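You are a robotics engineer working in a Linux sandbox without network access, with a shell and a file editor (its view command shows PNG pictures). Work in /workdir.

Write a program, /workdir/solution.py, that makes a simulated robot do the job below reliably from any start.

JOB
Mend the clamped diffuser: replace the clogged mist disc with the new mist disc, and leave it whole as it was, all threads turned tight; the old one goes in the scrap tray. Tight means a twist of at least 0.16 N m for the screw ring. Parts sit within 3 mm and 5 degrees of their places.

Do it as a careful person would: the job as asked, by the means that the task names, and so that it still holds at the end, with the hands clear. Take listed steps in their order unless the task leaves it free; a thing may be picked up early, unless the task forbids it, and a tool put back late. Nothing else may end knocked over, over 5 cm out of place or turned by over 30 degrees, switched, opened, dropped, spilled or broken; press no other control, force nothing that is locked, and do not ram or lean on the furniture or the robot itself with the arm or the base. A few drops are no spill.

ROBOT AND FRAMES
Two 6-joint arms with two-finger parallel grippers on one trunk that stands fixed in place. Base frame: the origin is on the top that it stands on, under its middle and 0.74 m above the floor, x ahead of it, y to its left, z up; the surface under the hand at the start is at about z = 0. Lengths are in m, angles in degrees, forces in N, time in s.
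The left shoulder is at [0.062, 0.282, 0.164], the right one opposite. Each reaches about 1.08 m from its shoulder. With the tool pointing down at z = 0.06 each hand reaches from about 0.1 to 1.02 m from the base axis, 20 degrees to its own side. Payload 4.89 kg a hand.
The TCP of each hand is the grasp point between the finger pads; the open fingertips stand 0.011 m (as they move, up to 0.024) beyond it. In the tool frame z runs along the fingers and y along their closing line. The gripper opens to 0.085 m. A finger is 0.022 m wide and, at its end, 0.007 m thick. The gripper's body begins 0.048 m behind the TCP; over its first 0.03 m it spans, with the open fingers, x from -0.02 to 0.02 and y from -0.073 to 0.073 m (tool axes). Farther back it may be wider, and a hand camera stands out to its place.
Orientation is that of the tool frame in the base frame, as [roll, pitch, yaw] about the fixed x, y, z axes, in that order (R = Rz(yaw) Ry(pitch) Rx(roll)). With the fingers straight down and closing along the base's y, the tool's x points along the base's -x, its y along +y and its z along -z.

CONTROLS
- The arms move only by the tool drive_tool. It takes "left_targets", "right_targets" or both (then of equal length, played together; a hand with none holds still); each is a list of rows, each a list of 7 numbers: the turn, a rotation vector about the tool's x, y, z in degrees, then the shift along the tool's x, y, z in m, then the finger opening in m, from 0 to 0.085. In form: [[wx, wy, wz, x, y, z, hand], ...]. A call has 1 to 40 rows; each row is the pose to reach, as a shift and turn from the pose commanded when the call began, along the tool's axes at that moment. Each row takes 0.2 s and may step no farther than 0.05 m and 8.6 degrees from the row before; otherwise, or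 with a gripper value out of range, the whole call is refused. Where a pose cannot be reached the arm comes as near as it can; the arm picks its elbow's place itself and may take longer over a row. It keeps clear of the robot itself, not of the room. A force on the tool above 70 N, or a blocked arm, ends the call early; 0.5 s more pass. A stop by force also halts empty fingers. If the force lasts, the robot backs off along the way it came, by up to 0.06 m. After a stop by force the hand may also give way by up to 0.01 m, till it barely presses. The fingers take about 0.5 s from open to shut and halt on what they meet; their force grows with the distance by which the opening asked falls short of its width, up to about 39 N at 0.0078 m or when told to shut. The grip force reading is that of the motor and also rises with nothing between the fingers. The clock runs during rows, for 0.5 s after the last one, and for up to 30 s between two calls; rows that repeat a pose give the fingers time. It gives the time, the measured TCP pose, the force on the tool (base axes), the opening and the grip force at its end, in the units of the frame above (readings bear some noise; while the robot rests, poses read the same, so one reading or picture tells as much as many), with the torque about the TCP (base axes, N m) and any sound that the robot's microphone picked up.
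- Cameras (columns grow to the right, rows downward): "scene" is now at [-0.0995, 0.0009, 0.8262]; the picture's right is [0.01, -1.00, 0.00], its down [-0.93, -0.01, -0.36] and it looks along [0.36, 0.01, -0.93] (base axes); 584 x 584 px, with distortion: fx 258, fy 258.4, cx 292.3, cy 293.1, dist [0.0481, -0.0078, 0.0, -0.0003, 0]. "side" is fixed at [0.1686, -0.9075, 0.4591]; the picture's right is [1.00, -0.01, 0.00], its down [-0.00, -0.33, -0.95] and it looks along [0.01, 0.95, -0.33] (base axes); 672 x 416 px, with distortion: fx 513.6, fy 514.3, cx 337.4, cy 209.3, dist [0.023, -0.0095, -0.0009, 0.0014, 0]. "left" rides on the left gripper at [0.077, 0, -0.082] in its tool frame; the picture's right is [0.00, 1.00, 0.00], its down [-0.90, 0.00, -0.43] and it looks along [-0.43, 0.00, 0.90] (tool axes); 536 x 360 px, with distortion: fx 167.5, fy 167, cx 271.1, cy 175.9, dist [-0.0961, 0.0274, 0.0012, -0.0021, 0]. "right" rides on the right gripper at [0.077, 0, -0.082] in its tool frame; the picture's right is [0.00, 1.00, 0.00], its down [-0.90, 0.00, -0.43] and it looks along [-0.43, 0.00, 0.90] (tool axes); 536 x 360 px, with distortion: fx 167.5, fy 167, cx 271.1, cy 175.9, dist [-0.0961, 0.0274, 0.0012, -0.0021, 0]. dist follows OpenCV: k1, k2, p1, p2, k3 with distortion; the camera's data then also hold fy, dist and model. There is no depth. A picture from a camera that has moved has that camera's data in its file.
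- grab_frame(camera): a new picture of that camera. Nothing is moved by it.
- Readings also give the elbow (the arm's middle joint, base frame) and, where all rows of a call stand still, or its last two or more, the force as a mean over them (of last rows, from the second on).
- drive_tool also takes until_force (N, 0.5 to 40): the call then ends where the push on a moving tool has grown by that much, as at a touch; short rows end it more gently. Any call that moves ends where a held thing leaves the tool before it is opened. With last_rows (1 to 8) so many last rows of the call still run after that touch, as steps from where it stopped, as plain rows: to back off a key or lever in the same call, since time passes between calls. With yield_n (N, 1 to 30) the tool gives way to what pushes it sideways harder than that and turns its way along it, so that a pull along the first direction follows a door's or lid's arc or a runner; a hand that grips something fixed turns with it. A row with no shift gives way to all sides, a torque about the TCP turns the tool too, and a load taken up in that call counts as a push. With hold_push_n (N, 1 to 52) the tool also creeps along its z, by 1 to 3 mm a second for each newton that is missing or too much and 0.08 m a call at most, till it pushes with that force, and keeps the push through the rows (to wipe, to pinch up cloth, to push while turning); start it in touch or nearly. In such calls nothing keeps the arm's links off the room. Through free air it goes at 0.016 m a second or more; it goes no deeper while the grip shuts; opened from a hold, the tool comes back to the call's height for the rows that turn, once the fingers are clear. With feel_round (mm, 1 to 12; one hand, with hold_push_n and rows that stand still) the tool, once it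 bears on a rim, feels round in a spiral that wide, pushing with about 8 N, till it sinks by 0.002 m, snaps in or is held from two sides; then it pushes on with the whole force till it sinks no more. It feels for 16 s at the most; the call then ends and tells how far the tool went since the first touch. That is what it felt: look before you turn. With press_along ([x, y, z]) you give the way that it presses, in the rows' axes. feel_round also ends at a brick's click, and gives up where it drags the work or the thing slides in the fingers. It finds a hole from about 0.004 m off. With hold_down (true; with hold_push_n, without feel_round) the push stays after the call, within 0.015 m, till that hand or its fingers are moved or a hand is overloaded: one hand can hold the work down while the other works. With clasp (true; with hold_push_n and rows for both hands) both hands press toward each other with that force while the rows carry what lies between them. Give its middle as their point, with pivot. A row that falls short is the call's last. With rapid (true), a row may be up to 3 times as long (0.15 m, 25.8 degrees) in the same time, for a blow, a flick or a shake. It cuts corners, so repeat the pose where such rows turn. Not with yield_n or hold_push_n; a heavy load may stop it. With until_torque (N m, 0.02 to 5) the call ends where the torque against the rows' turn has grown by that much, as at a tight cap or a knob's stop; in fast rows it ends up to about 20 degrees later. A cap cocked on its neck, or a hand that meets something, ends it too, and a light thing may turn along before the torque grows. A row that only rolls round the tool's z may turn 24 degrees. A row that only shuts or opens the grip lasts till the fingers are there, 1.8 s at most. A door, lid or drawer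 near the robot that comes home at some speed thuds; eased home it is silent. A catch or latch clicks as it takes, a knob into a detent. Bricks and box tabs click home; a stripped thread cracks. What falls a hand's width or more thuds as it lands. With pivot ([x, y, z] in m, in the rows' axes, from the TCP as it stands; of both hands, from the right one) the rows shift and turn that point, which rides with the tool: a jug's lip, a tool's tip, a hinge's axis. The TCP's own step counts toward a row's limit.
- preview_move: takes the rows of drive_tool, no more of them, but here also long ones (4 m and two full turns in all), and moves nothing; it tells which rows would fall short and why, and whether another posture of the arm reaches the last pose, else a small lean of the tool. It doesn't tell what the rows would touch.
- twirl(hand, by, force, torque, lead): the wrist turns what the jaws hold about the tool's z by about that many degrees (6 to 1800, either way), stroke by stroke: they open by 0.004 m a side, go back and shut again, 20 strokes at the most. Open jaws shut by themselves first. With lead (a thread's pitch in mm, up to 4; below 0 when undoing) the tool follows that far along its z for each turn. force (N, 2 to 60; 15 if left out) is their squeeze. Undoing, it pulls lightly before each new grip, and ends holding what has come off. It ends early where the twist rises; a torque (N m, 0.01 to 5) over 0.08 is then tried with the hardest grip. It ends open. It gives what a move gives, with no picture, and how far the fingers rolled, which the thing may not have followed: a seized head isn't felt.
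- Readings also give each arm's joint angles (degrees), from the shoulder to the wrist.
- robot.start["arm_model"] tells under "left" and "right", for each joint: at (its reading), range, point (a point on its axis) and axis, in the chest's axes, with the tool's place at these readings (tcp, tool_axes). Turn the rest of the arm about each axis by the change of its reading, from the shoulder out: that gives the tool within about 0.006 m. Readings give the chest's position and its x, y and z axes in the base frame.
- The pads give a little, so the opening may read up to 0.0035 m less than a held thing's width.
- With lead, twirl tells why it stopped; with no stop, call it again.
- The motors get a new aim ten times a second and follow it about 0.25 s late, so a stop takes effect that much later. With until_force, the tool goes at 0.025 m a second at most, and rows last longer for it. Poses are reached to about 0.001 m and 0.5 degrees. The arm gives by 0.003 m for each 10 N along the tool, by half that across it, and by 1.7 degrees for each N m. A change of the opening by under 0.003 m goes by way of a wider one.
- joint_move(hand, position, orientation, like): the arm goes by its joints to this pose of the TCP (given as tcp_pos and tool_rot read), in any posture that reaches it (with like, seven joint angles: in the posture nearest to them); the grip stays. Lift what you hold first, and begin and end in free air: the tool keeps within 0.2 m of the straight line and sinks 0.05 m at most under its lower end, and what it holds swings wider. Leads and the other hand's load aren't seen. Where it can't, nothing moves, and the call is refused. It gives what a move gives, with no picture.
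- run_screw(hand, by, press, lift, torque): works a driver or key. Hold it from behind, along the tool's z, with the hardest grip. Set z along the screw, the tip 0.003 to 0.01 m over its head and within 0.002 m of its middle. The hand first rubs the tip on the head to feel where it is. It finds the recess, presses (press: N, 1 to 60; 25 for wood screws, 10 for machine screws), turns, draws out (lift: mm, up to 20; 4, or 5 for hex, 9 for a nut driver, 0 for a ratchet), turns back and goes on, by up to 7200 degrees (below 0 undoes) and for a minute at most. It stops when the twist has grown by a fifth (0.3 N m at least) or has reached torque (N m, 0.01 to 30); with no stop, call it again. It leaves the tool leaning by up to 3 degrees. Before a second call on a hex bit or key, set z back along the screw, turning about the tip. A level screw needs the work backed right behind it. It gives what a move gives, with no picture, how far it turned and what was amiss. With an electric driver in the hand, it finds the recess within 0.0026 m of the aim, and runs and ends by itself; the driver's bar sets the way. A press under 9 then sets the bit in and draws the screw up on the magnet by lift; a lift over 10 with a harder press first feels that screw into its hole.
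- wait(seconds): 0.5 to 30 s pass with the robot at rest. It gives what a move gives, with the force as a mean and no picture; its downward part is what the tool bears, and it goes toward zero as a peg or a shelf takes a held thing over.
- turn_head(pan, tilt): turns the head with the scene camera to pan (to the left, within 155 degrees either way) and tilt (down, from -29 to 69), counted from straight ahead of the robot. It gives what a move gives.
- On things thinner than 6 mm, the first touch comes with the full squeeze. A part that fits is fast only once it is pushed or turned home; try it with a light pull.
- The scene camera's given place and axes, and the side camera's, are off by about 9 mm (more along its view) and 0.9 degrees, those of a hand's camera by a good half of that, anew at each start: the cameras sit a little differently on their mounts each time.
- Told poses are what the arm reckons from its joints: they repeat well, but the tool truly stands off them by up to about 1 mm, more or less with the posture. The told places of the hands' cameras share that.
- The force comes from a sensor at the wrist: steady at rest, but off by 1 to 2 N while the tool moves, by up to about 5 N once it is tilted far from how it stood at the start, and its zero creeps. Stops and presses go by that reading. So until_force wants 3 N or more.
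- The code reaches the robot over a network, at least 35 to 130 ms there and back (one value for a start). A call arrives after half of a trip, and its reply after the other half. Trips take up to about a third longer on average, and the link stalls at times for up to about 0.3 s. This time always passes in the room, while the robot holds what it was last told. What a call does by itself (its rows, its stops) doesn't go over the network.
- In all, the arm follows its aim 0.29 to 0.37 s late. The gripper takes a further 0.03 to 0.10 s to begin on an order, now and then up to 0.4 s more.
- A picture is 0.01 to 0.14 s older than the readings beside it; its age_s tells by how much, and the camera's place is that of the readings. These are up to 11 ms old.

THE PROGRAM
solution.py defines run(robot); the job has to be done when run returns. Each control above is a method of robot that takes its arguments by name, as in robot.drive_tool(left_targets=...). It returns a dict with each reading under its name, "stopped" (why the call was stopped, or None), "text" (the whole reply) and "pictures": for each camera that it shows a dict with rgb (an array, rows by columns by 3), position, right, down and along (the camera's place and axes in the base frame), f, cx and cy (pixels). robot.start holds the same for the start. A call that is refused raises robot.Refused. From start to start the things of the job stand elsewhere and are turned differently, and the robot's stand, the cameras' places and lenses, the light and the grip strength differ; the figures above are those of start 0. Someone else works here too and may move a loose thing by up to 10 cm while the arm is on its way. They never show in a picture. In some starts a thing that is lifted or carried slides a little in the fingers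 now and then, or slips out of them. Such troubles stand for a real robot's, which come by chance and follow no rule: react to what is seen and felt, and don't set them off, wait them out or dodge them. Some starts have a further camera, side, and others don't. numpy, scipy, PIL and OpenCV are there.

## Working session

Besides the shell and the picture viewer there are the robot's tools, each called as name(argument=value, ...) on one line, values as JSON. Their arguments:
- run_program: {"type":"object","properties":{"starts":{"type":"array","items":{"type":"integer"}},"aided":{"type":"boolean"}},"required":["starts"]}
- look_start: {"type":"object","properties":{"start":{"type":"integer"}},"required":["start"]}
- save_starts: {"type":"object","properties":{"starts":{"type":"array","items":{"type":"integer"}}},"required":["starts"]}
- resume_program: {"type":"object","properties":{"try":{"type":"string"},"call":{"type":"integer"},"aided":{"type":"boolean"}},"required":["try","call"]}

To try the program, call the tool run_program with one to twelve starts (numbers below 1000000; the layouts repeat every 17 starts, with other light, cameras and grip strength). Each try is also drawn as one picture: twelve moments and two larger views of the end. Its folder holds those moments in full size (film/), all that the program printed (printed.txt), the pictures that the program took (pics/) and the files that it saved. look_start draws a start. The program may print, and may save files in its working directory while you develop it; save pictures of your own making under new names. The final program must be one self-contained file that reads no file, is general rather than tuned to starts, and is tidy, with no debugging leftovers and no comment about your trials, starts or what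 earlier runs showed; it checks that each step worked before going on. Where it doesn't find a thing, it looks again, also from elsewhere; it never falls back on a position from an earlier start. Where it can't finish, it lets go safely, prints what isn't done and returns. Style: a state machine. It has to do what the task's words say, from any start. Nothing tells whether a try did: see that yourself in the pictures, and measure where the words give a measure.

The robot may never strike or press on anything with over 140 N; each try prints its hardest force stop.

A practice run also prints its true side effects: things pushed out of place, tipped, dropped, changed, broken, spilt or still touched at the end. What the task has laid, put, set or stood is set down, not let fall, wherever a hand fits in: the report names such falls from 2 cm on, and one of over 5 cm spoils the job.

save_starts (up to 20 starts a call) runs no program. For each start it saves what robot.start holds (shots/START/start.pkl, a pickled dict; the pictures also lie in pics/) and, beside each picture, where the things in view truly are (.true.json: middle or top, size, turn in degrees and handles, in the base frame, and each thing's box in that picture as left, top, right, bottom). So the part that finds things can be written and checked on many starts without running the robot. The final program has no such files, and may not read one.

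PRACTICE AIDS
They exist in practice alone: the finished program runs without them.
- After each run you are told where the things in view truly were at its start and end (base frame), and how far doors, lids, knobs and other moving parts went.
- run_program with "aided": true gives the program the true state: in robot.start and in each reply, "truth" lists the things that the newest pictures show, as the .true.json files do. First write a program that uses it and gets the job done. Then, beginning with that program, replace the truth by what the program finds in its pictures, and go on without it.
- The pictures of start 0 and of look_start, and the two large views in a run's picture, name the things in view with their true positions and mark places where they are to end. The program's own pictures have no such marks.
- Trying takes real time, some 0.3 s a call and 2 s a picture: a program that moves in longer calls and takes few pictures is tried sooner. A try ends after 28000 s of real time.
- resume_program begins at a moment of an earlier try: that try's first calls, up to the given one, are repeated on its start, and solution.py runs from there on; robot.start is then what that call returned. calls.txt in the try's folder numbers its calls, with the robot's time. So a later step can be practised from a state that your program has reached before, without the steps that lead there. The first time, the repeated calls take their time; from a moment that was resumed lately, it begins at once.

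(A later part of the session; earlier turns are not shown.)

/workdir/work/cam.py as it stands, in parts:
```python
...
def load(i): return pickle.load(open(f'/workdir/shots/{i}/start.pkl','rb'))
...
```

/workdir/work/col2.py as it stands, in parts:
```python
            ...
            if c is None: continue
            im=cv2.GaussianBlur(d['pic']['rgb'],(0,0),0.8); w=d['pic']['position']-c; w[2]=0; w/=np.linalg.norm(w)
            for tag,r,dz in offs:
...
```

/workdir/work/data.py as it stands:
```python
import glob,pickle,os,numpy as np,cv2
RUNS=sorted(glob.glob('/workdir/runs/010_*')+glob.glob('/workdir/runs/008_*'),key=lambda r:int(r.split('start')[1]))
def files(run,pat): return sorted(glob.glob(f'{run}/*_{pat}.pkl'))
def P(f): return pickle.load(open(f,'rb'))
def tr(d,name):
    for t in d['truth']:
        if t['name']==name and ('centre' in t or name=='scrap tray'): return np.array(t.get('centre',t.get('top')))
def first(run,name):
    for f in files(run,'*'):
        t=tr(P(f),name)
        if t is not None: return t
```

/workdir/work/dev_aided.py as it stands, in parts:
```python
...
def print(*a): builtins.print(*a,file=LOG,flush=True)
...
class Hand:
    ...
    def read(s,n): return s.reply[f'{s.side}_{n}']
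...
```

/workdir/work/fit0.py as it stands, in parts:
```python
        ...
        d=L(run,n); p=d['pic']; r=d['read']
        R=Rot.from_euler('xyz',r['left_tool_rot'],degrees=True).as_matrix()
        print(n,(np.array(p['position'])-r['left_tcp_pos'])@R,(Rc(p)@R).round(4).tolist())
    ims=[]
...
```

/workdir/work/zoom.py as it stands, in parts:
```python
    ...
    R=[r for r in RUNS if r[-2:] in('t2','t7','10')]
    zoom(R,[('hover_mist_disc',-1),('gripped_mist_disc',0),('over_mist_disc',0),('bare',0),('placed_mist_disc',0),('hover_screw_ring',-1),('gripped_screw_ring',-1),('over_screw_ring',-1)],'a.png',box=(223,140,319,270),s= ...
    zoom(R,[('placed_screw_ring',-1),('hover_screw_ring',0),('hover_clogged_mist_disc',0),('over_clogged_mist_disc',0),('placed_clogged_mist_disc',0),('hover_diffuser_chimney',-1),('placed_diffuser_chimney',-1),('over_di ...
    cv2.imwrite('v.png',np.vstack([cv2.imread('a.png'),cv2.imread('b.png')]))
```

View /workdir/work/v.png

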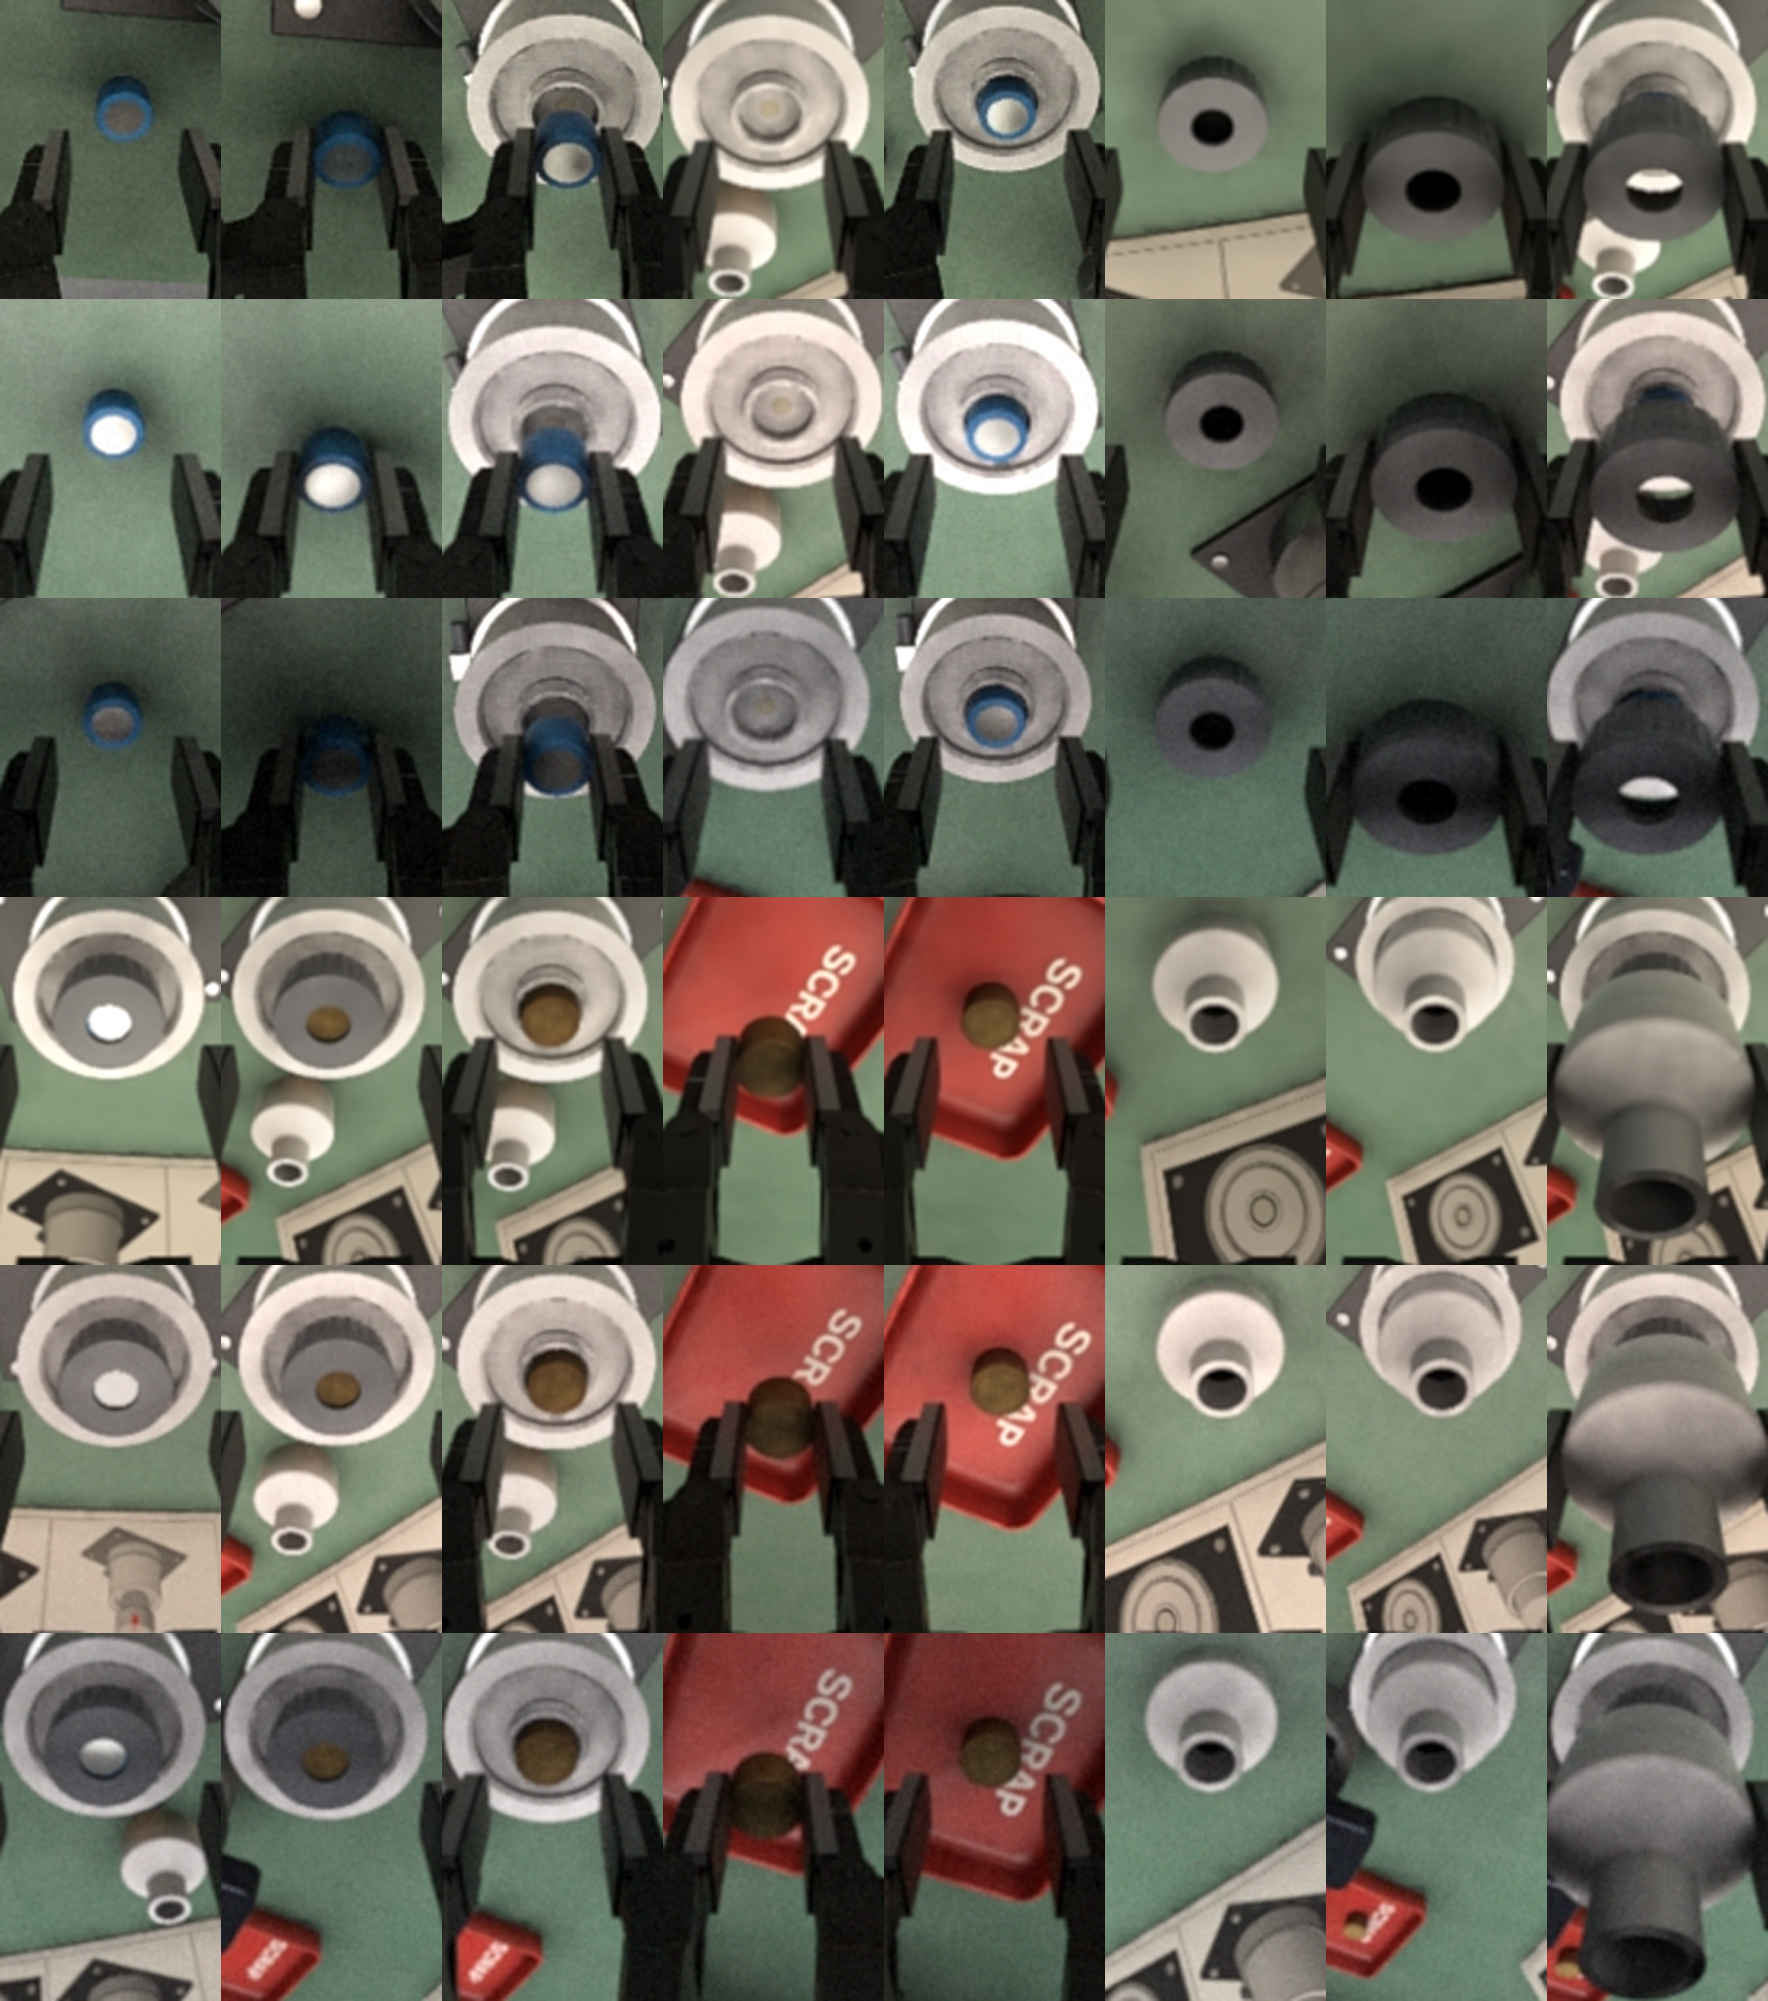

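```bash
cd /workdir/work; cat > p1_parts.py <<'E'


# --------------------------------------------------------------------- parts

@dataclass(frozen=True)
class Circle:
    """A round edge; arc is how far it can be seen to both sides of its nearest point."""
    radius: float
    height: float
    arc: float = 180.0


@dataclass(frozen=True)
class Part:
    """Heights count from the part's foot; seat is the foot's height in the diffuser."""
    name: str
    radius: float
    height: float
    seat: float
    grasp: float
    circles: tuple


BODY = (Circle(0.042, 0.0829), Circle(0.0325, 0.0829))
CHIMNEY = Part("chimney", 0.030, 0.064, 0.076, 0.031,
               (Circle(0.0097, 0.064), Circle(0.0125, 0.064), Circle(0.03, 0.033, 110)))
RING = Part("screw ring", 0.023, 0.022, 0.079, 0.0285,
            (Circle(0.009, 0.022), Circle(0.0223, 0.022), Circle(0.023, 0.0, 60)))
OLD_DISC = Part("clogged disc", 0.012, 0.018, 0.080, 0.0335,
                (Circle(0.0116, 0.018), Circle(0.012, 0.0, 70)))
NEW_DISC = Part("new disc", 0.012, 0.018, 0.080, 0.0335,
                (Circle(0.009, 0.018), Circle(0.0116, 0.018), Circle(0.012, 0.0, 70)))
E
cat > p3_vision.py <<'E'


# -------------------------------------------------------------------- vision

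UP = np.array([0.0, 0.0, 1.0])


def sample(image, pixels, outside=0.0):
    """An image's values at pixels (..., 2), interpolated."""
    flat = np.clip(pixels, -9, 9999).reshape(-1, 2).astype(np.float32)
    grid = np.resize(flat, (len(flat) // 1024 + 1, 1024, 2))
    values = cv2.remap(image, grid, None, cv2.INTER_LINEAR, borderValue=(outside,) * 4)
    return values.reshape(-1, *image.shape[2:])[:len(flat)].reshape(*pixels.shape[:-1], *image.shape[2:])


class Camera:
    """What is learnt about a hand's camera: its colour cast and the error of its mount."""

    def __init__(self):
        self.table_colour = None
        self.mount = np.zeros(6)
        self.calibrated = False


class View:
    """One picture of a hand's camera, with colours told against the table's colour."""

    def __init__(self, picture, camera):
        self.camera = camera
        self.rgb = picture["rgb"].astype(np.float32)
        self.told_position = np.array(picture["position"], float)
        self.told_axes = Rotation.from_matrix([picture[axis] for axis in ("right", "down", "along")]).as_matrix()
        self.focal = np.array([picture["f"], picture.get("fy", picture["f"])])
        self.centre = np.array([picture["cx"], picture["cy"]])
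        self.distortion = np.array(picture.get("dist", np.zeros(5)), float)

    @property
    def position(self):
        return self.told_position + self.camera.mount[:3] @ self.told_axes

    @property
    def axes(self):
        return Rotation.from_rotvec(self.camera.mount[3:]).as_matrix() @ self.told_axes

    def project(self, points):
        """Pixels of points (..., 3); points out of sight get pixels far outside."""
        local = (points - self.position) @ self.axes.T
        depth = np.maximum(local[..., 2], 1e-3)
        x, y = local[..., 0] / depth, local[..., 1] / depth
        k1, k2, p1, p2, k3 = self.distortion
        r2 = np.minimum(x * x + y * y, 4.0)
        radial = 1 + r2 * (k1 + r2 * (k2 + r2 * k3))
        bent = np.stack([x * radial + 2 * p1 * x * y + p2 * (r2 + 2 * x * x),
                         y * radial + 2 * p2 * x * y + p1 * (r2 + 2 * y * y)], axis=-1)
        return np.where((r2 < 4.0)[..., None], bent * self.focal + self.centre, -99.0)

    def at_height(self, pixel, z):
        """The point at height z that a pixel shows."""
        lens = np.array([[self.focal[0], 0, self.centre[0]], [0, self.focal[1], self.centre[1]], [0, 0, 1]])
        ray = np.r_[cv2.undistortPoints(np.array([[pixel]], float), lens, self.distortion)[0, 0], 1] @ self.axes
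        return self.position + ray * (self.position[2] - z) / max(-ray[2], 1e-3)

    @cached_property
    def balanced(self):
        gain = self.camera.table_colour.mean() / self.camera.table_colour
        return cv2.GaussianBlur(self.rgb * gain.astype(np.float32), (0, 0), 0.7)

    @cached_property
    def tint(self):
        """Brightness, and how much redder and bluer than the table each pixel is."""
        smooth = cv2.GaussianBlur(self.balanced, (0, 0), 0.7)
        red, green, blue = np.log(np.moveaxis(smooth, -1, 0) + 6)
        return smooth.mean(-1), red - green, blue - green

    @cached_property
    def table(self):
        light, red, blue = self.tint
        return (np.abs(red + blue + 0.08) < 0.17) & (np.abs(red - blue) < 0.1) & (light > 42)

    @cached_property
    def colours(self):
        """Brightness and two colour differences: the channels in which edges are sought."""
        mix = np.array([[1 / 3, 1 / 3, 1 / 3], [0.8, 0.0, -0.8], [0.6, -1.2, 0.6]], np.float32)
        return self.balanced @ mix.T

    def outline(self, circles, feet):
        """Pixels and outward normals along the circles of a thing with its foot at feet (..., 3)."""
        feet = np.asarray(feet, float)
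        towards = self.position - feet.reshape(-1, 3).mean(0)
        points, tangents = [], []
        for circle in circles:
            count = int(circle.arc / 180 * (24 + 1000 * circle.radius))
            angles = np.arctan2(towards[1], towards[0]) + np.radians(circle.arc) * np.linspace(-1, 1, count)
            way = np.c_[np.cos(angles), np.sin(angles), np.zeros(count)]
            points.append(circle.radius * way + circle.height * UP)
            tangents.append(np.cross(UP, way))
        points = feet[..., None, :] + np.concatenate(points)
        pixels = self.project(points)
        along = self.project(points + 1e-4 * np.concatenate(tangents)) - pixels
        return pixels, along[..., ::-1] * [-1, 1] / (np.linalg.norm(along, axis=-1, keepdims=True) + 1e-9)

    def contrast(self, pixels, ways):
        """How much the colour changes across pixels in the given directions."""
        change = sample(self.colours, pixels + 0.75 * ways) - sample(self.colours, pixels - 0.75 * ways)
        return np.linalg.norm(change, axis=-1)

    def support(self, circles, feet):
        """How well the picture's edges agree with the circles, for each of the feet."""
        pixels, normals = self.outline(circles, feet)
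        across, along = self.contrast(pixels, normals), self.contrast(pixels, normals[..., ::-1] * [-1, 1])
        return (np.sqrt(across + 2) - np.sqrt(along + 2)).mean(-1)

    def edges(self, circles, foot, reach):
        """The edge points within reach (pixels) of the outline, and how clear each is (0 to 1)."""
        pixels, normals = self.outline(circles, foot)
        steps = np.arange(-reach, reach + 0.01, 0.25)
        trail = pixels[:, None] + normals[:, None] * steps[:, None]
        contrast = ndimage.gaussian_filter(self.contrast(trail, normals[:, None]), (0.6, 1.2), mode="nearest")
        rows, best = np.arange(len(pixels)), contrast.argmax(1)
        peak = np.clip(best, 1, len(steps) - 2)
        before, top, after = (contrast[rows, peak + k] for k in (-1, 0, 1))
        shift = steps[peak] + 0.125 * np.clip((before - after) / (before - 2 * top + after - 1e-9), -2, 2)
        found = pixels + normals * shift[:, None]
        along = self.contrast(found, normals[:, ::-1] * [-1, 1])
        return found, (best == peak) * np.clip((top - along) / 12, 0, 1)


def fit_circles(views, circles, foot_of, spread, reaches=(2.0, 1.5, 1.25)):
    """Fits numbers, near zero within spread, so that circles at foot_of(numbers) meet the edges.

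    Returns the numbers and the share of the outline that lies on clear edges.
    """
    def misfit(numbers):
        foot, gaps = foot_of(numbers), []
        for view, (found, _) in zip(views, seen):
            pixels, normals = view.outline(circles, foot)
            gaps.append(((found - pixels) * normals).sum(1))
        return np.concatenate(gaps)

    spread = np.array(spread, float)
    numbers = np.zeros(len(spread))
    for reach in reaches:
        foot = foot_of(numbers)
        seen = [view.edges(circles, foot, reach) for view in views]
        weights = np.concatenate([clear for _, clear in seen])
        numbers = least_squares(lambda x: np.r_[misfit(x) * weights, x / spread], numbers,
                                loss="soft_l1", f_scale=0.3, x_scale=spread).x
    return numbers, float(np.mean((np.abs(misfit(numbers)) < 0.7) * np.minimum(2 * weights, 1)))


def locate(views, circles, foot, ways, extents):
    """The foot of a thing, sought from foot within extents along ways, and how well it fits."""
    ways, foot = np.array(ways, float), np.array(foot, float)
    step = 0.006 * min(np.linalg.norm(view.position - foot - circles[0].height * UP) for view in views)
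    offsets = np.stack(np.meshgrid(*[step * np.arange(-(e // step), e // step + 1) for e in extents]), -1)
    feet = foot + offsets.reshape(-1, len(ways)) @ ways
    best = feet[np.argmax(sum(view.support(circles, feet) for view in views))]
    numbers, quality = fit_circles(views, circles, lambda x: best + x @ ways, extents)
    return best + numbers @ ways, quality
E
cat > p0_head.py <<'E'
"""Mends the clamped diffuser: the clogged mist disc is replaced with the new one.

A state machine leads through the job.  All things are found with the hand
cameras, which are calibrated on the diffuser itself.  A hand's pose is
(x, y, z, yaw, lean): the tool points down, is turned by yaw and, where room
is short, leans about its closing line.  Lengths are in m, angles in degrees.
"""
from dataclasses import dataclass
from functools import cached_property

import cv2
import numpy as np
from scipy import ndimage
from scipy.optimize import least_squares
from scipy.spatial.distance import cdist
from scipy.spatial.transform import Rotation
E
cat > vt.py <<'E'
from data import *
import time
exec(''.join(open(f).read() for f in ('p0_head.py','p1_parts.py','p3_vision.py')))
np.set_printoptions(precision=2,suppress=True,linewidth=220)
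G=np.stack(np.meshgrid(np.arange(-0.05,0.3,0.005),np.arange(-0.35,0.35,0.005),[0.]),-1).reshape(-1,3)
def cams(run):
    C={s:Camera() for s in('left','right')}
    for s,c in C.items():
        px=[]
        for f in files(run,'survey*'):
            d=P(f)
            if d['side']==s:
                v=View(d['pic'],c); q=sample(cv2.GaussianBlur(v.rgb,(0,0),1),v.project(G)); px.append(q[q[:,1]>45])
        q=np.concatenate(px)+6; c.table_colour=np.median(q/q[:,1:2],0)
    return C
def V(f,C): d=P(f); v=View(d['pic'],C[d['side']]); v.d=d; return v
def calibrate(views,circles,foot):
    cam=views[0].camera; cam.mount=np.zeros(6)
    seen=np.array([locate([v],circles,foot,np.eye(3)[:2],(0.015,0.015))[0] for v in views])
    foot=seen[1:].mean(0)
    # first guess of the mount from the apparent shifts
    A=np.concatenate([np.c_[np.eye(2),-(v.told_axes[:,:2]-np.outer(v.told_axes[:,2],(s+circles[0].height*UP-v.position)[:2]/(s+circles[0].height*UP-v.position)[2])).T] for v,s in zip(views,seen)])
    A=np.r_[A,np.c_[np.zeros((3,2)),np.eye(3)*0.15]]
    x=np.linalg.lstsq(A,np.r_[seen[:,:2].ravel(),0,0,0],rcond=None)[0]
    foot=np.r_[x[:2],0]; m0=np.r_[x[2:],0,0,0]
    def foot_of(n):
        cam.mount=m0+n[2:]; return foot+np.r_[n[:2],0]
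    n,q=fit_circles(views,circles,foot_of,[0.005]*5+[0.008]*3,(4,3,2,1.5,1.25,1.25))
    return foot_of(n),q
if __name__=='__main__':
  out={}
  for run in RUNS:
    C=cams(run); X=first(run,'diffuser chimney')*[1,1,0]
    for pat in('cal?','calfar?'):
        vs=[V(f,C) for f in files(run,pat)]
        if not vs: continue
        s=''
        for circles in ([BODY]+([BODY+(Circle(0.0097,0.14),Circle(0.0125,0.14))] if pat=='cal?' else [])):
            t=time.time(); foot,q=calibrate(vs,circles,X+[0.004,-0.003,0]); s+=f' {(foot-X)[:2]*1000} q{q:.2f} {vs[0].camera.mount*1000} {time.time()-t:.1f}s'
        print(run[-7:],pat,s); out[run,vs[0].d['side']]=(vs[0].camera,foot)
  pickle.dump({k:(c.table_colour,c.mount,f) for k,(c,f) in out.items()},open('cal.pkl','wb'))
E
python3 vt.py
```

```text
_start1 cal?  [-0.67  0.34] q0.62 [ -1.01   0.07   2.72  -4.37 -10.46  -1.77] 0.5s [-0.57  0.32] q0.71 [ -1.24   0.62   3.04  -7.01 -11.61  -1.91] 0.8s
_start1 calfar?  [ 0.82 -0.08] q0.85 [-4.34 -9.92  0.16  6.8  -4.65 -1.52] 0.6s
_start2 cal?  [ 0.18 -0.12] q0.61 [ 1.06 -2.45 -5.11  0.65 -1.64 -0.72] 0.5s [ 0.1  -0.08] q0.67 [ 1.13 -1.97 -5.1  -1.57 -1.34 -0.6 ] 0.9s
_start2 calfar?  [ 0. -2.] q0.35 [ -4.91  15.24   0.45 -50.21  -4.27  -1.06] 0.7s
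_start3 cal?  [ 0.51 -0.22] q0.61 [-10.08   4.23  -2.14   0.56   0.09  -0.03] 0.5s [ 0.42 -0.2 ] q0.68 [-10.06   4.38  -2.    -0.32   0.28   0.12] 0.7s
_start3 calfar?  [ 0.23 -0.86] q0.84 [ -0.24  -2.18  -1.8   -6.66 -13.24  -1.9 ] 0.6s
_start4 cal?  [0.95 0.04] q0.60 [-5.3  -1.68 -1.83 -6.22 -1.34 -0.56] 0.5s [0.98 0.03] q0.63 [-5.23 -1.19 -1.99 -8.28 -1.02 -0.41] 0.8s
_start4 calfar?  [0.14 0.01] q0.78 [-3.1  -2.72 -1.49  2.07 -3.5  -1.04] 0.8s
_start5 cal?  [0.22 0.31] q0.62 [ 0.02 -2.35  4.56  3.43 -2.87 -0.8 ] 0.6s [0.17 0.34] q0.71 [-0.07 -2.07  5.05  1.54 -3.29 -0.77] 0.9s
_start5 calfar?  [0.41 0.54] q0.82 [  3.58   4.34  -3.07 -18.87  -0.98  -0.55] 0.8s
_start6 cal?  [0.74 1.52] q0.62 [-5.23 -1.9  -4.29 10.96  1.48  0.33] 0.7s [0.57 1.29] q0.66 [-6.03 -1.36 -4.17  8.44 -1.64 -1.77] 0.9s
_start6 calfar?  [-0.52 -0.17] q0.80 [ 0.09 -1.6  -5.29 14.7   2.55  1.63] 0.8s
_start7 cal?  [-0.21  0.47] q0.62 [-2.11 -0.83 -2.02 -1.92 -3.33 -1.2 ] 0.6s [-0.25  0.49] q0.68 [-2.46 -0.53 -1.94 -3.36 -4.88 -1.56] 0.9s
_start7 calfar?  [0.06 0.5 ] q0.79 [-0.41 -5.18  0.17 -4.73 -1.23 -0.48] 0.6s
_start8 cal?  [-0.5  -0.05] q0.63 [ -4.48   0.26  -4.35 -15.17 -10.36  -1.84] 0.5s [-0.48 -0.04] q0.71 [ -4.46   0.49  -4.05 -16.49 -10.36  -1.86] 0.9s
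_start8 calfar?  [0.55 0.52] q0.84 [ 2.41  1.93  0.68 -0.99 -4.55 -0.8 ] 0.6s
_start9 cal?  [ 0.81 -0.24] q0.63 [ -2.01  -1.64  -4.41  -7.93 -14.85  -1.73] 0.6s [ 0.78 -0.24] q0.71 [ -1.57  -1.34  -4.09  -9.62 -13.05  -1.31] 1.0s
start10 cal?  [0.44 0.08] q0.60 [ 3.9  -0.66  3.78 -5.54  7.19  1.49] 0.8s [0.4  0.09] q0.64 [ 3.99 -0.17  3.67 -7.73  7.69  1.46] 1.0s
start10 calfar?  [ 0.74 -0.36] q0.83 [-1.92 -1.35 -7.67 -7.37 -6.88 -1.35] 0.9s
start11 cal?  [-0.54 -0.01] q0.61 [-2.48 -0.02  5.53 -7.03  0.46  0.26] 0.8s [-0.58  0.01] q0.70 [ -2.58   0.6    5.9  -10.23   0.02   0.19] 0.9s
start12 cal?  [ 0.14 -0.39] q0.63 [ 2.66 -1.87 -6.56  7.43 -0.32 -0.11] 0.7s [ 0.14 -0.36] q0.69 [ 2.56 -1.3  -6.39  4.73 -0.7  -0.44] 1.2s
start13 cal?  [0.08 0.33] q0.61 [ 2.58  1.05 -0.58 -1.1  -3.11 -1.14] 0.7s [0.03 0.31] q0.61 [ 2.4   1.33 -0.81 -2.21 -3.92 -1.37] 1.2s
start13 calfar?  [0.65 0.05] q0.86 [ 0.56 -0.81 -3.32  8.26 -9.46 -0.92] 1.0s
start14 cal?  [0.27 0.28] q0.62 [ 0.38 -1.02  1.98  0.17  1.28  0.56] 0.7s [0.17 0.28] q0.70 [ 0.74 -0.72  2.22 -1.5   2.91  1.19] 1.1s
start14 calfar?  [0.87 0.37] q0.83 [-3.88 -9.26 -4.78  3.05  1.07  0.5 ] 0.9s
start15 cal?  [0.27 0.16] q0.62 [-5.39  2.61 10.97 -0.55  1.94  0.69] 0.8s [0.28 0.15] q0.70 [-5.63  3.14 11.22 -3.29  0.79  0.1 ] 1.2s
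start15 calfar?  [-0.03 -0.72] q0.84 [ 1.44  4.35  5.41 10.33 -0.07  0.09] 0.9s
start16 cal?  [0.53 0.46] q0.61 [ 5.01 -3.44 -2.78 -0.02  6.82  1.46] 0.8s [0.48 0.45] q0.68 [ 5.44 -2.93 -2.79 -2.19  8.83  1.18] 1.0s
```

```bash
cd /workdir/work; cat >> p3_vision.py <<'E'


def calibrate(views, guess):
    """Learns a camera's mount from views all round the diffuser; gives its foot and the fit."""
    camera = views[0].camera
    camera.mount = np.zeros(6)
    seen = [locate([view], BODY, guess, [*LEVEL, 3 * view.axes[2]], (0.018, 0.018, 0.006))[0] for view in views]
    system = np.concatenate([np.c_[LEVEL.T, -view.axes.T] for view in views])
    first = least_squares(lambda x: system @ x - np.ravel(seen), np.r_[guess[:2], 0, 0, 0],
                          loss="soft_l1", f_scale=0.001, x_scale=0.001).x

    def foot_of(numbers):
        camera.mount = np.r_[first[2:], 0, 0, 0] + numbers[2:]
        return (first[:2] + numbers[:2]) @ LEVEL

    numbers, quality = fit_circles(views, BODY, foot_of, [0.005] * 5 + [0.008] * 3, (3.0, 2.0, 1.5, 1.25, 1.25))
    return foot_of(numbers), quality
E
sed -i 's/^UP = np.array(\[0.0, 0.0, 1.0\])$/UP, LEVEL = np.eye(3)[2], np.eye(3)[:2]/' p3_vision.py
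python3 - <<'E'
s=open('vt.py').read()
s=s[:s.index('def calibrate')]+'''
def loadcal(run):
    C=cams(run); F={}
    for (r,s),(t,m,f) in pickle.load(open('cal.pkl','rb')).items():
        if r==run: C[s].mount=m; F[s]=f
    return C,F
if __name__=='__main__':
  out={}
  for run in RUNS:
    C=cams(run); X=first(run,'diffuser chimney')*[1,1,0]
    for pat in('cal?','calfar?'):
        vs=[V(f,C) for f in files(run,pat)]
        if not vs: continue
        t=time.time(); foot,q=calibrate(vs,X+[0.006,-0.005,0]); s=f' {(foot-X)[:2]*1000} q{q:.2f} {vs[0].camera.mount*1000} {time.time()-t:.1f}s'
        each=np.array([locate([v],BODY,foot,LEVEL,(0.002,0.002))[0]-foot for v in vs])[:,:2]*1000
        print(run[-7:],pat,s,abs(each).max().round(2)); out[run,vs[0].d['side']]=(vs[0].camera,foot)
  pickle.dump({k:(c.table_colour,c.mount,f) for k,(c,f) in out.items()},open('cal.pkl','wb'))
'''
open('vt.py','w').write(s)
E
python3 vt.py
cat > prof.py <<'E'
from vt import *
# radial contrast profiles of the circles at truth, to fix their sizes
names={'diffuser chimney':CHIMNEY,'screw ring':RING,'mist disc':NEW_DISC,'clogged mist disc':OLD_DISC}
from dataclasses import replace
for pat,k,name in (('hover_diffuser_chimney',0,'diffuser chimney'),('hover_diffuser_chimney',-1,'diffuser chimney'),('hover_screw_ring',0,'screw ring'),('hover_screw_ring',-1,'screw ring'),('hover_mist_disc',-1,'mist disc'),('placed_mist_disc',0,'mist disc'),('hover_clogged_mist_disc',0,'clogged mist disc')):
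    part=names[name]; data=[]
    for run in RUNS:
        if run[-2:] in('t3','t4','t5') : continue
        C,F=loadcal(run); v=V(files(run,pat)[k],C); X=first(run,'diffuser chimney')*[1,1,0]
        c=tr(v.d,name)-[0,0,part.height/2]+F[v.d['side']]-X; data.append((v,c))
    print(pat,k)
    for ci in part.circles:
        rs=ci.radius+np.arange(-0.0015,0.0016,0.0001); hs=ci.height+np.arange(-0.006,0.0061,0.0005)
        S=np.array([[sum(v.support([replace(ci,radius=r,height=h)],c[None])[0] for v,c in data) for h in hs] for r in rs])/len(data)
        i,j=np.unravel_index(S.argmax(),S.shape); print('   ',ci,'->',rs[i].round(4),hs[j].round(4),S.max().round(2))
E
python3 prof.py
```

```text
_start1 cal?  [-0.67  0.34] q0.62 [ -1.01   0.04   2.74  -4.26 -10.45  -1.77] 3.1s 0.12
_start1 calfar?  [ 0.82 -0.08] q0.85 [-4.34 -9.92  0.15  6.78 -4.62 -1.58] 6.0s 0.24
_start2 cal?  [ 0.18 -0.12] q0.61 [ 1.08 -2.41 -5.11  0.44 -1.58 -0.72] 3.0s 0.16
_start2 calfar?  [-0.38 -1.86] q0.84 [ -6.78  -1.95 -13.57  17.12 -11.97  -0.72] 5.0s 0.21
_start3 cal?  [ 0.5  -0.21] q0.61 [-10.07   4.29  -2.17   0.28   0.19   0.08] 2.9s 0.17
_start3 calfar?  [ 0.23 -0.86] q0.84 [ -0.25  -2.18  -1.8   -6.63 -13.3   -1.9 ] 5.8s 0.1
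_start4 cal?  [0.95 0.04] q0.60 [-5.28 -1.7  -1.83 -6.11 -1.24 -0.52] 3.6s 0.14
_start4 calfar?  [0.14 0.01] q0.79 [-3.11 -2.72 -1.5   2.02 -3.53 -1.03] 6.0s 0.13
_start5 cal?  [0.22 0.31] q0.62 [ 0.05 -2.38  4.59  3.54 -2.71 -0.85] 3.6s 0.13
_start5 calfar?  [0.41 0.54] q0.82 [  3.57   4.33  -3.07 -18.82  -1.04  -0.56] 5.8s 0.19
_start6 cal?  [0.74 1.52] q0.62 [-5.23 -1.89 -4.3  10.91  1.49  0.35] 3.3s 0.24
_start6 calfar?  [-0.52 -0.16] q0.80 [ 0.11 -1.62 -5.28 14.83  2.65  1.5 ] 4.8s 0.21
_start7 cal?  [-0.21  0.48] q0.62 [-2.14 -0.83 -2.03 -1.94 -3.46 -1.22] 2.4s 0.11
_start7 calfar?  [0.06 0.5 ] q0.79 [-0.4  -5.2   0.18 -4.63 -1.2  -0.47] 4.9s 0.19
_start8 cal?  [-0.5  -0.05] q0.63 [ -4.48   0.27  -4.35 -15.18 -10.34  -1.85] 2.3s 0.14
_start8 calfar?  [0.54 0.52] q0.84 [ 2.4   1.94  0.67 -1.03 -4.58 -0.8 ] 4.9s 0.28
_start9 cal?  [ 0.81 -0.25] q0.63 [ -2.02  -1.63  -4.42  -7.98 -14.88  -1.74] 3.0s 0.08
start10 cal?  [0.44 0.08] q0.60 [ 3.9  -0.68  3.78 -5.43  7.16  1.52] 3.1s 0.08
start10 calfar?  [ 0.74 -0.36] q0.83 [-1.93 -1.35 -7.67 -7.36 -6.88 -1.33] 5.0s 0.21
start11 cal?  [-0.54 -0.01] q0.62 [-2.49 -0.05  5.55 -6.88  0.42  0.25] 2.5s 0.15
start12 cal?  [ 0.14 -0.39] q0.63 [ 2.67 -1.84 -6.57  7.28 -0.26 -0.14] 2.9s 0.11
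start13 cal?  [0.08 0.33] q0.61 [ 2.61  1.06 -0.59 -1.17 -3.02 -1.13] 3.3s 0.09
start13 calfar?  [0.65 0.05] q0.86 [ 0.57 -0.8  -3.33  8.21 -9.44 -0.98] 5.2s 0.27
start14 cal?  [0.27 0.28] q0.61 [ 0.39 -1.06  1.98  0.36  1.31  0.58] 3.3s 0.14
start14 calfar?  [0.86 0.37] q0.82 [-3.88 -9.26 -4.79  3.07  1.06  0.53] 6.0s 0.14
start15 cal?  [0.27 0.16] q0.62 [-5.39  2.64 10.96 -0.66  1.95  0.71] 3.4s 0.17
start15 calfar?  [-0.03 -0.72] q0.84 [ 1.44  4.35  5.42 10.3  -0.06  0.11] 6.1s 0.16
start16 cal?  [0.53 0.46] q0.61 [ 5.   -3.43 -2.78 -0.07  6.79  1.46] 3.0s 0.21
hover_diffuser_chimney 0
    Circle(radius=0.0097, height=0.064, arc=180.0) -> 0.0096 0.0635 6.5
    Circle(radius=0.0125, height=0.064, arc=180.0) -> 0.011 0.0665 4.32
    Circle(radius=0.03, height=0.033, arc=110) -> 0.0292 0.031 2.61
hover_diffuser_chimney -1
    Circle(radius=0.0097, height=0.064, arc=180.0) -> 0.0095 0.0635 6.35
    Circle(radius=0.0125, height=0.064, arc=180.0) -> 0.011 0.067 4.25
    Circle(radius=0.03, height=0.033, arc=110) -> 0.0295 0.031 4.89
hover_screw_ring 0
    Circle(radius=0.009, height=0.022, arc=180.0) -> 0.009 0.022 3.42
    Circle(radius=0.0223, height=0.022, arc=180.0) -> 0.0217 0.022 3.0
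    Circle(radius=0.023, height=0.0, arc=60) -> 0.0221 0.0 3.09
hover_screw_ring -1
    Circle(radius=0.009, height=0.022, arc=180.0) -> 0.0085 0.0215 4.72
    Circle(radius=0.0223, height=0.022, arc=180.0) -> 0.0218 0.0215 2.16
    Circle(radius=0.023, height=0.0, arc=60) -> 0.0222 -0.0005 2.11
hover_mist_disc -1
    Circle(radius=0.009, height=0.018, arc=180.0) -> 0.0086 0.0175 4.48
    Circle(radius=0.0116, height=0.018, arc=180.0) -> 0.0103 0.015 3.15
    Circle(radius=0.012, height=0.0, arc=70) -> 0.0115 0.0005 2.39
placed_mist_disc 0
    Circle(radius=0.009, height=0.018, arc=180.0) -> 0.0086 0.0175 4.93
    Circle(radius=0.0116, height=0.018, arc=180.0) -> 0.0101 0.02 3.48
    Circle(radius=0.012, height=0.0, arc=70) -> 0.0129 0.006 4.55
hover_clogged_mist_disc 0
    Circle(radius=0.0116, height=0.018, arc=180.0) -> 0.0117 0.017 3.68
    Circle(radius=0.012, height=0.0, arc=70) -> 0.0127 0.006 5.45
```

```bash
cd /workdir/work; python3 - <<'E'
s=open('p1_parts.py').read()
s=s.replace("Circle(0.042, 0.0829), Circle(0.0325, 0.0829)","Circle(0.042, 0.0833), Circle(0.0325, 0.0833)")
s=s.replace("(Circle(0.0097, 0.064), Circle(0.0125, 0.064), Circle(0.03, 0.033, 110))","(Circle(0.0096, 0.064), Circle(0.0122, 0.064), Circle(0.0295, 0.0315, 130))")
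s=s.replace("(Circle(0.009, 0.022), Circle(0.0223, 0.022), Circle(0.023, 0.0, 60))","(Circle(0.0087, 0.022), Circle(0.0219, 0.022), Circle(0.0222, 0.0, 60))")
s=s.replace("(Circle(0.009, 0.018), Circle(0.0116, 0.018), Circle(0.012, 0.0, 70))","(Circle(0.0086, 0.018), Circle(0.0117, 0.018), Circle(0.0117, 0.0, 70))")
s=s.replace("(Circle(0.0116, 0.018), Circle(0.012, 0.0, 70))","(Circle(0.0117, 0.018), Circle(0.0117, 0.0, 70))")
open('p1_parts.py','w').write(s)
E
python3 vt.py >/dev/null
cat > loc.py <<'E'
from vt import *
from dataclasses import replace
names={'diffuser chimney':CHIMNEY,'screw ring':RING,'mist disc':NEW_DISC,'clogged mist disc':OLD_DISC}
rng=np.random.default_rng(0)
for pat,k,name in (('hover_diffuser_chimney',0,'diffuser chimney'),('hover_diffuser_chimney',-1,'diffuser chimney'),('hover_screw_ring',0,'screw ring'),('placed_screw_ring',-1,'screw ring'),('hover_screw_ring',-1,'screw ring'),('hover_mist_disc',-1,'mist disc'),('placed_mist_disc',0,'mist disc'),('hover_clogged_mist_disc',0,'clogged mist disc'),('placed_clogged_mist_disc',0,'clogged mist disc'),('gripped_mist_disc',-1,'mist disc'),('gripped_screw_ring',-1,'screw ring'),('gripped_diffuser_chimney',-1,'diffuser chimney')):
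    part=names[name]; E=[];Q=[];RR=[];Q0=[]
    for run in RUNS:
        if run[-2:] in('t3','t4','t5') : continue
        C,F=loadcal(run); v=V(files(run,pat)[k],C); X=first(run,'diffuser chimney')*[1,1,0]
        c=tr(v.d,name)-[0,0,part.height/2]+F[v.d['side']]-X
        f,q=locate([v],part.circles,c+np.r_[rng.uniform(-0.008,0.008,2),0],LEVEL,(0.02,0.02))
        R=Rotation.from_euler('xyz',v.d['read'][v.d['side']+'_tool_rot'],degrees=True).as_matrix()
        E.append(((f-c)@R)[:2]*1000); Q.append(q); Q0.append(locate([v],part.circles,c+R[:,0]*0.07,LEVEL,(0.02,0.02))[1])
        rr=[]
        for ci in part.circles:
            e,w=v.edges([ci],f,1.25); p,n=v.outline([ci],f); rr.append([np.average(((e-p)*n).sum(1),weights=w+1e-9),w.mean()])
        RR.append(rr)
    print(pat,k,'mean',np.mean(E,0),'sd',np.std(E,0),'max',abs(np.array(E)).max(0),'q',np.min(Q).round(2),np.mean(Q).round(2),'null',np.max(Q0).round(2),np.mean(RR,0).ravel())
E
python3 loc.py
```

```text
hover_diffuser_chimney 0 mean [-0.26 -0.  ] sd [0.18 0.23] max [0.56 0.43] q 0.56 0.63 null 0.26 [-0.04  1.    0.75  0.5   0.12  0.76]
hover_diffuser_chimney -1 mean [-0.15  0.11] sd [0.46 0.36] max [0.79 0.68] q 0.67 0.71 null 0.12 [-0.06  1.    0.82  0.6   0.05  1.  ]
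hover_screw_ring 0 mean [-0.25  0.02] sd [0.23 0.22] max [0.78 0.38] q 0.77 0.84 null 0.24 [ 0.15  1.   -0.01  0.65 -0.01  0.99]
placed_screw_ring -1 mean [-0.15  0.12] sd [0.23 0.22] max [0.61 0.35] q 0.66 0.7 null 0.27 [ 0.13  0.58 -0.01  0.74 -0.12  0.99]
hover_screw_ring -1 mean [0.01 0.09] sd [0.39 0.49] max [0.89 1.17] q 0.85 0.97 null 0.2 [-0.25  1.   -0.09  0.83 -0.01  0.89]
hover_mist_disc -1 mean [-0.17 -0.28] sd [0.45 0.26] max [0.97 0.77] q 0.66 0.9 null 0.21 [-0.13  1.    0.28  0.86 -0.45  0.95]
placed_mist_disc 0 mean [-0.02 -0.06] sd [0.45 0.42] max [0.67 0.94] q 0.59 0.82 null 0.31 [-0.16  1.    0.19  0.87 -0.33  0.44]
hover_clogged_mist_disc 0 mean [0.49 0.06] sd [0.25 0.2 ] max [0.87 0.41] q 0.6 0.67 null 0.38 [ 0.09  0.86 -0.46  0.24]
placed_clogged_mist_disc 0 mean [ 0.3  -0.14] sd [0.44 0.6 ] max [1.01 1.85] q 0.62 0.76 null 0.43 [ 0.06  0.85 -0.61  0.89]
gripped_mist_disc -1 mean [-0.07  0.02] sd [0.51 0.4 ] max [0.99 0.99] q 0.65 0.77 null 0.14 [-0.16  0.92  0.09  0.72 -0.68  0.62]
gripped_screw_ring -1 mean [0.11 0.05] sd [0.4  0.56] max [0.89 1.05] q 0.8 0.9 null 0.22 [-0.14  1.   -0.13  0.71 -0.15  0.69]
gripped_diffuser_chimney -1 mean [0.42 0.1 ] sd [0.42 0.32] max [1.15 0.59] q 0.5 0.61 null 0.18 [ 0.08  0.83  0.64  0.46 -0.02  0.75]
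```

```bash
cd /workdir/work; sed -i 's/Circle(0.0122, 0.064)/Circle(0.0127, 0.064)/; s/Circle(0.0117, 0.018), Circle(0.0117, 0.0, 70)/Circle(0.0119, 0.018), Circle(0.0112, 0.0, 70)/' p1_parts.py
cat > inh.py <<'E'
from vt import *
names={'diffuser_chimney':CHIMNEY,'screw_ring':RING,'mist_disc':NEW_DISC,'clogged_mist_disc':OLD_DISC}
for name,part in names.items():
  for tag in ('lifted_','over_'):
    E=[];Q=[];E3=[];Q3=[]
    for run in RUNS:
        if run[-2:] in('t3','t4','t5') : continue
        C,F=loadcal(run); X=first(run,'diffuser chimney')*[1,1,0]
        v=V(files(run,tag+name)[-1],C); g=V(files(run,'gripped_'+name)[-1],C); sd=v.d['side']
        def fr(v): return np.array(v.d['read'][sd+'_tcp_pos']),Rotation.from_euler('xyz',v.d['read'][sd+'_tool_rot'],degrees=True).as_matrix()
        p0,R0=fr(g); c0=tr(g.d,name.replace('_',' '))-[0,0,part.height/2]+F[sd]-X
        f0,q=locate([g],part.circles,c0,LEVEL,(0.005,0.005))
        p,R=fr(v); c=tr(v.d,name.replace('_',' '))-[0,0,part.height/2]+F[sd]-X
        guess=p+R@(R0.T@(f0-p0))
        f,q=locate([v],part.circles,guess,[UP,R[:,1]],(0.009,0.002)); E.append((f-c)@R*1000); Q.append(q)
        f,q=locate([v],part.circles,guess,[UP,R[:,1],R[:,0]],(0.009,0.002,0.004)); E3.append((f-c)@R*1000); Q3.append(q)
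    print(tag+name,'mean',np.mean(E,0),'sd',np.std(E,0),'max',abs(np.array(E)).max(0),'q',np.min(Q).round(2),np.mean(Q).round(2),'| 3d',np.mean(E3,0),np.std(E3,0),abs(np.array(E3)).max(0),np.min(Q3).round(2))
E
python3 inh.py
```

```text
lifted_diffuser_chimney mean [0.46 0.01 0.15] sd [0.5  0.47 0.34] max [1.29 0.84 0.64] q 0.6 0.76 | 3d [0.24 0.   0.29] [0.45 0.48 0.45] [1.39 0.84 1.31] 0.7
over_diffuser_chimney mean [ 0.28 -0.01  0.09] sd [0.62 0.48 0.39] max [1.58 0.99 0.91] q 0.54 0.74 | 3d [ 0.02 -0.02  0.26] [0.43 0.48 0.37] [0.81 0.99 1.24] 0.67
lifted_screw_ring mean [0.06 0.25 0.29] sd [0.25 0.35 0.3 ] max [0.56 0.94 0.71] q 0.63 0.82 | 3d [-0.14  0.23  0.5 ] [0.44 0.35 0.45] [1.13 0.91 1.2 ] 0.65
over_screw_ring mean [0.14 0.09 0.34] sd [0.31 0.57 0.39] max [0.89 1.03 0.91] q 0.62 0.77 | 3d [-0.1   0.08  0.58] [0.54 0.58 0.35] [1.23 1.1  0.99] 0.62
lifted_mist_disc mean [0.07 0.11 0.1 ] sd [0.53 0.33 0.31] max [1.22 0.5  0.63] q 0.66 0.84 | 3d [-1.19  0.13  1.6 ] [0.66 0.35 0.86] [2.14 0.66 3.31] 0.76
over_mist_disc mean [-0.17  0.03 -0.  ] sd [0.45 0.39 0.5 ] max [0.81 0.68 1.19] q 0.52 0.72 | 3d [-2.05 -0.    2.28] [0.7  0.44 1.09] [3.75 0.87 4.33] 0.67
lifted_clogged_mist_disc mean [-2.41 -0.02  3.89] sd [0.31 0.37 0.49] max [3.17 0.94 4.67] q 0.54 0.63 | 3d [-1.75 -0.04  3.1 ] [0.43 0.37 0.51] [2.23 0.94 4.28] 0.52
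over_clogged_mist_disc mean [-2.54 -0.08  3.89] sd [0.31 0.62 0.6 ] max [3.17 1.42 4.61] q 0.52 0.65 | 3d [-2.09 -0.08  3.34] [0.53 0.62 1.01] [3.06 1.46 5.2 ] 0.58
```

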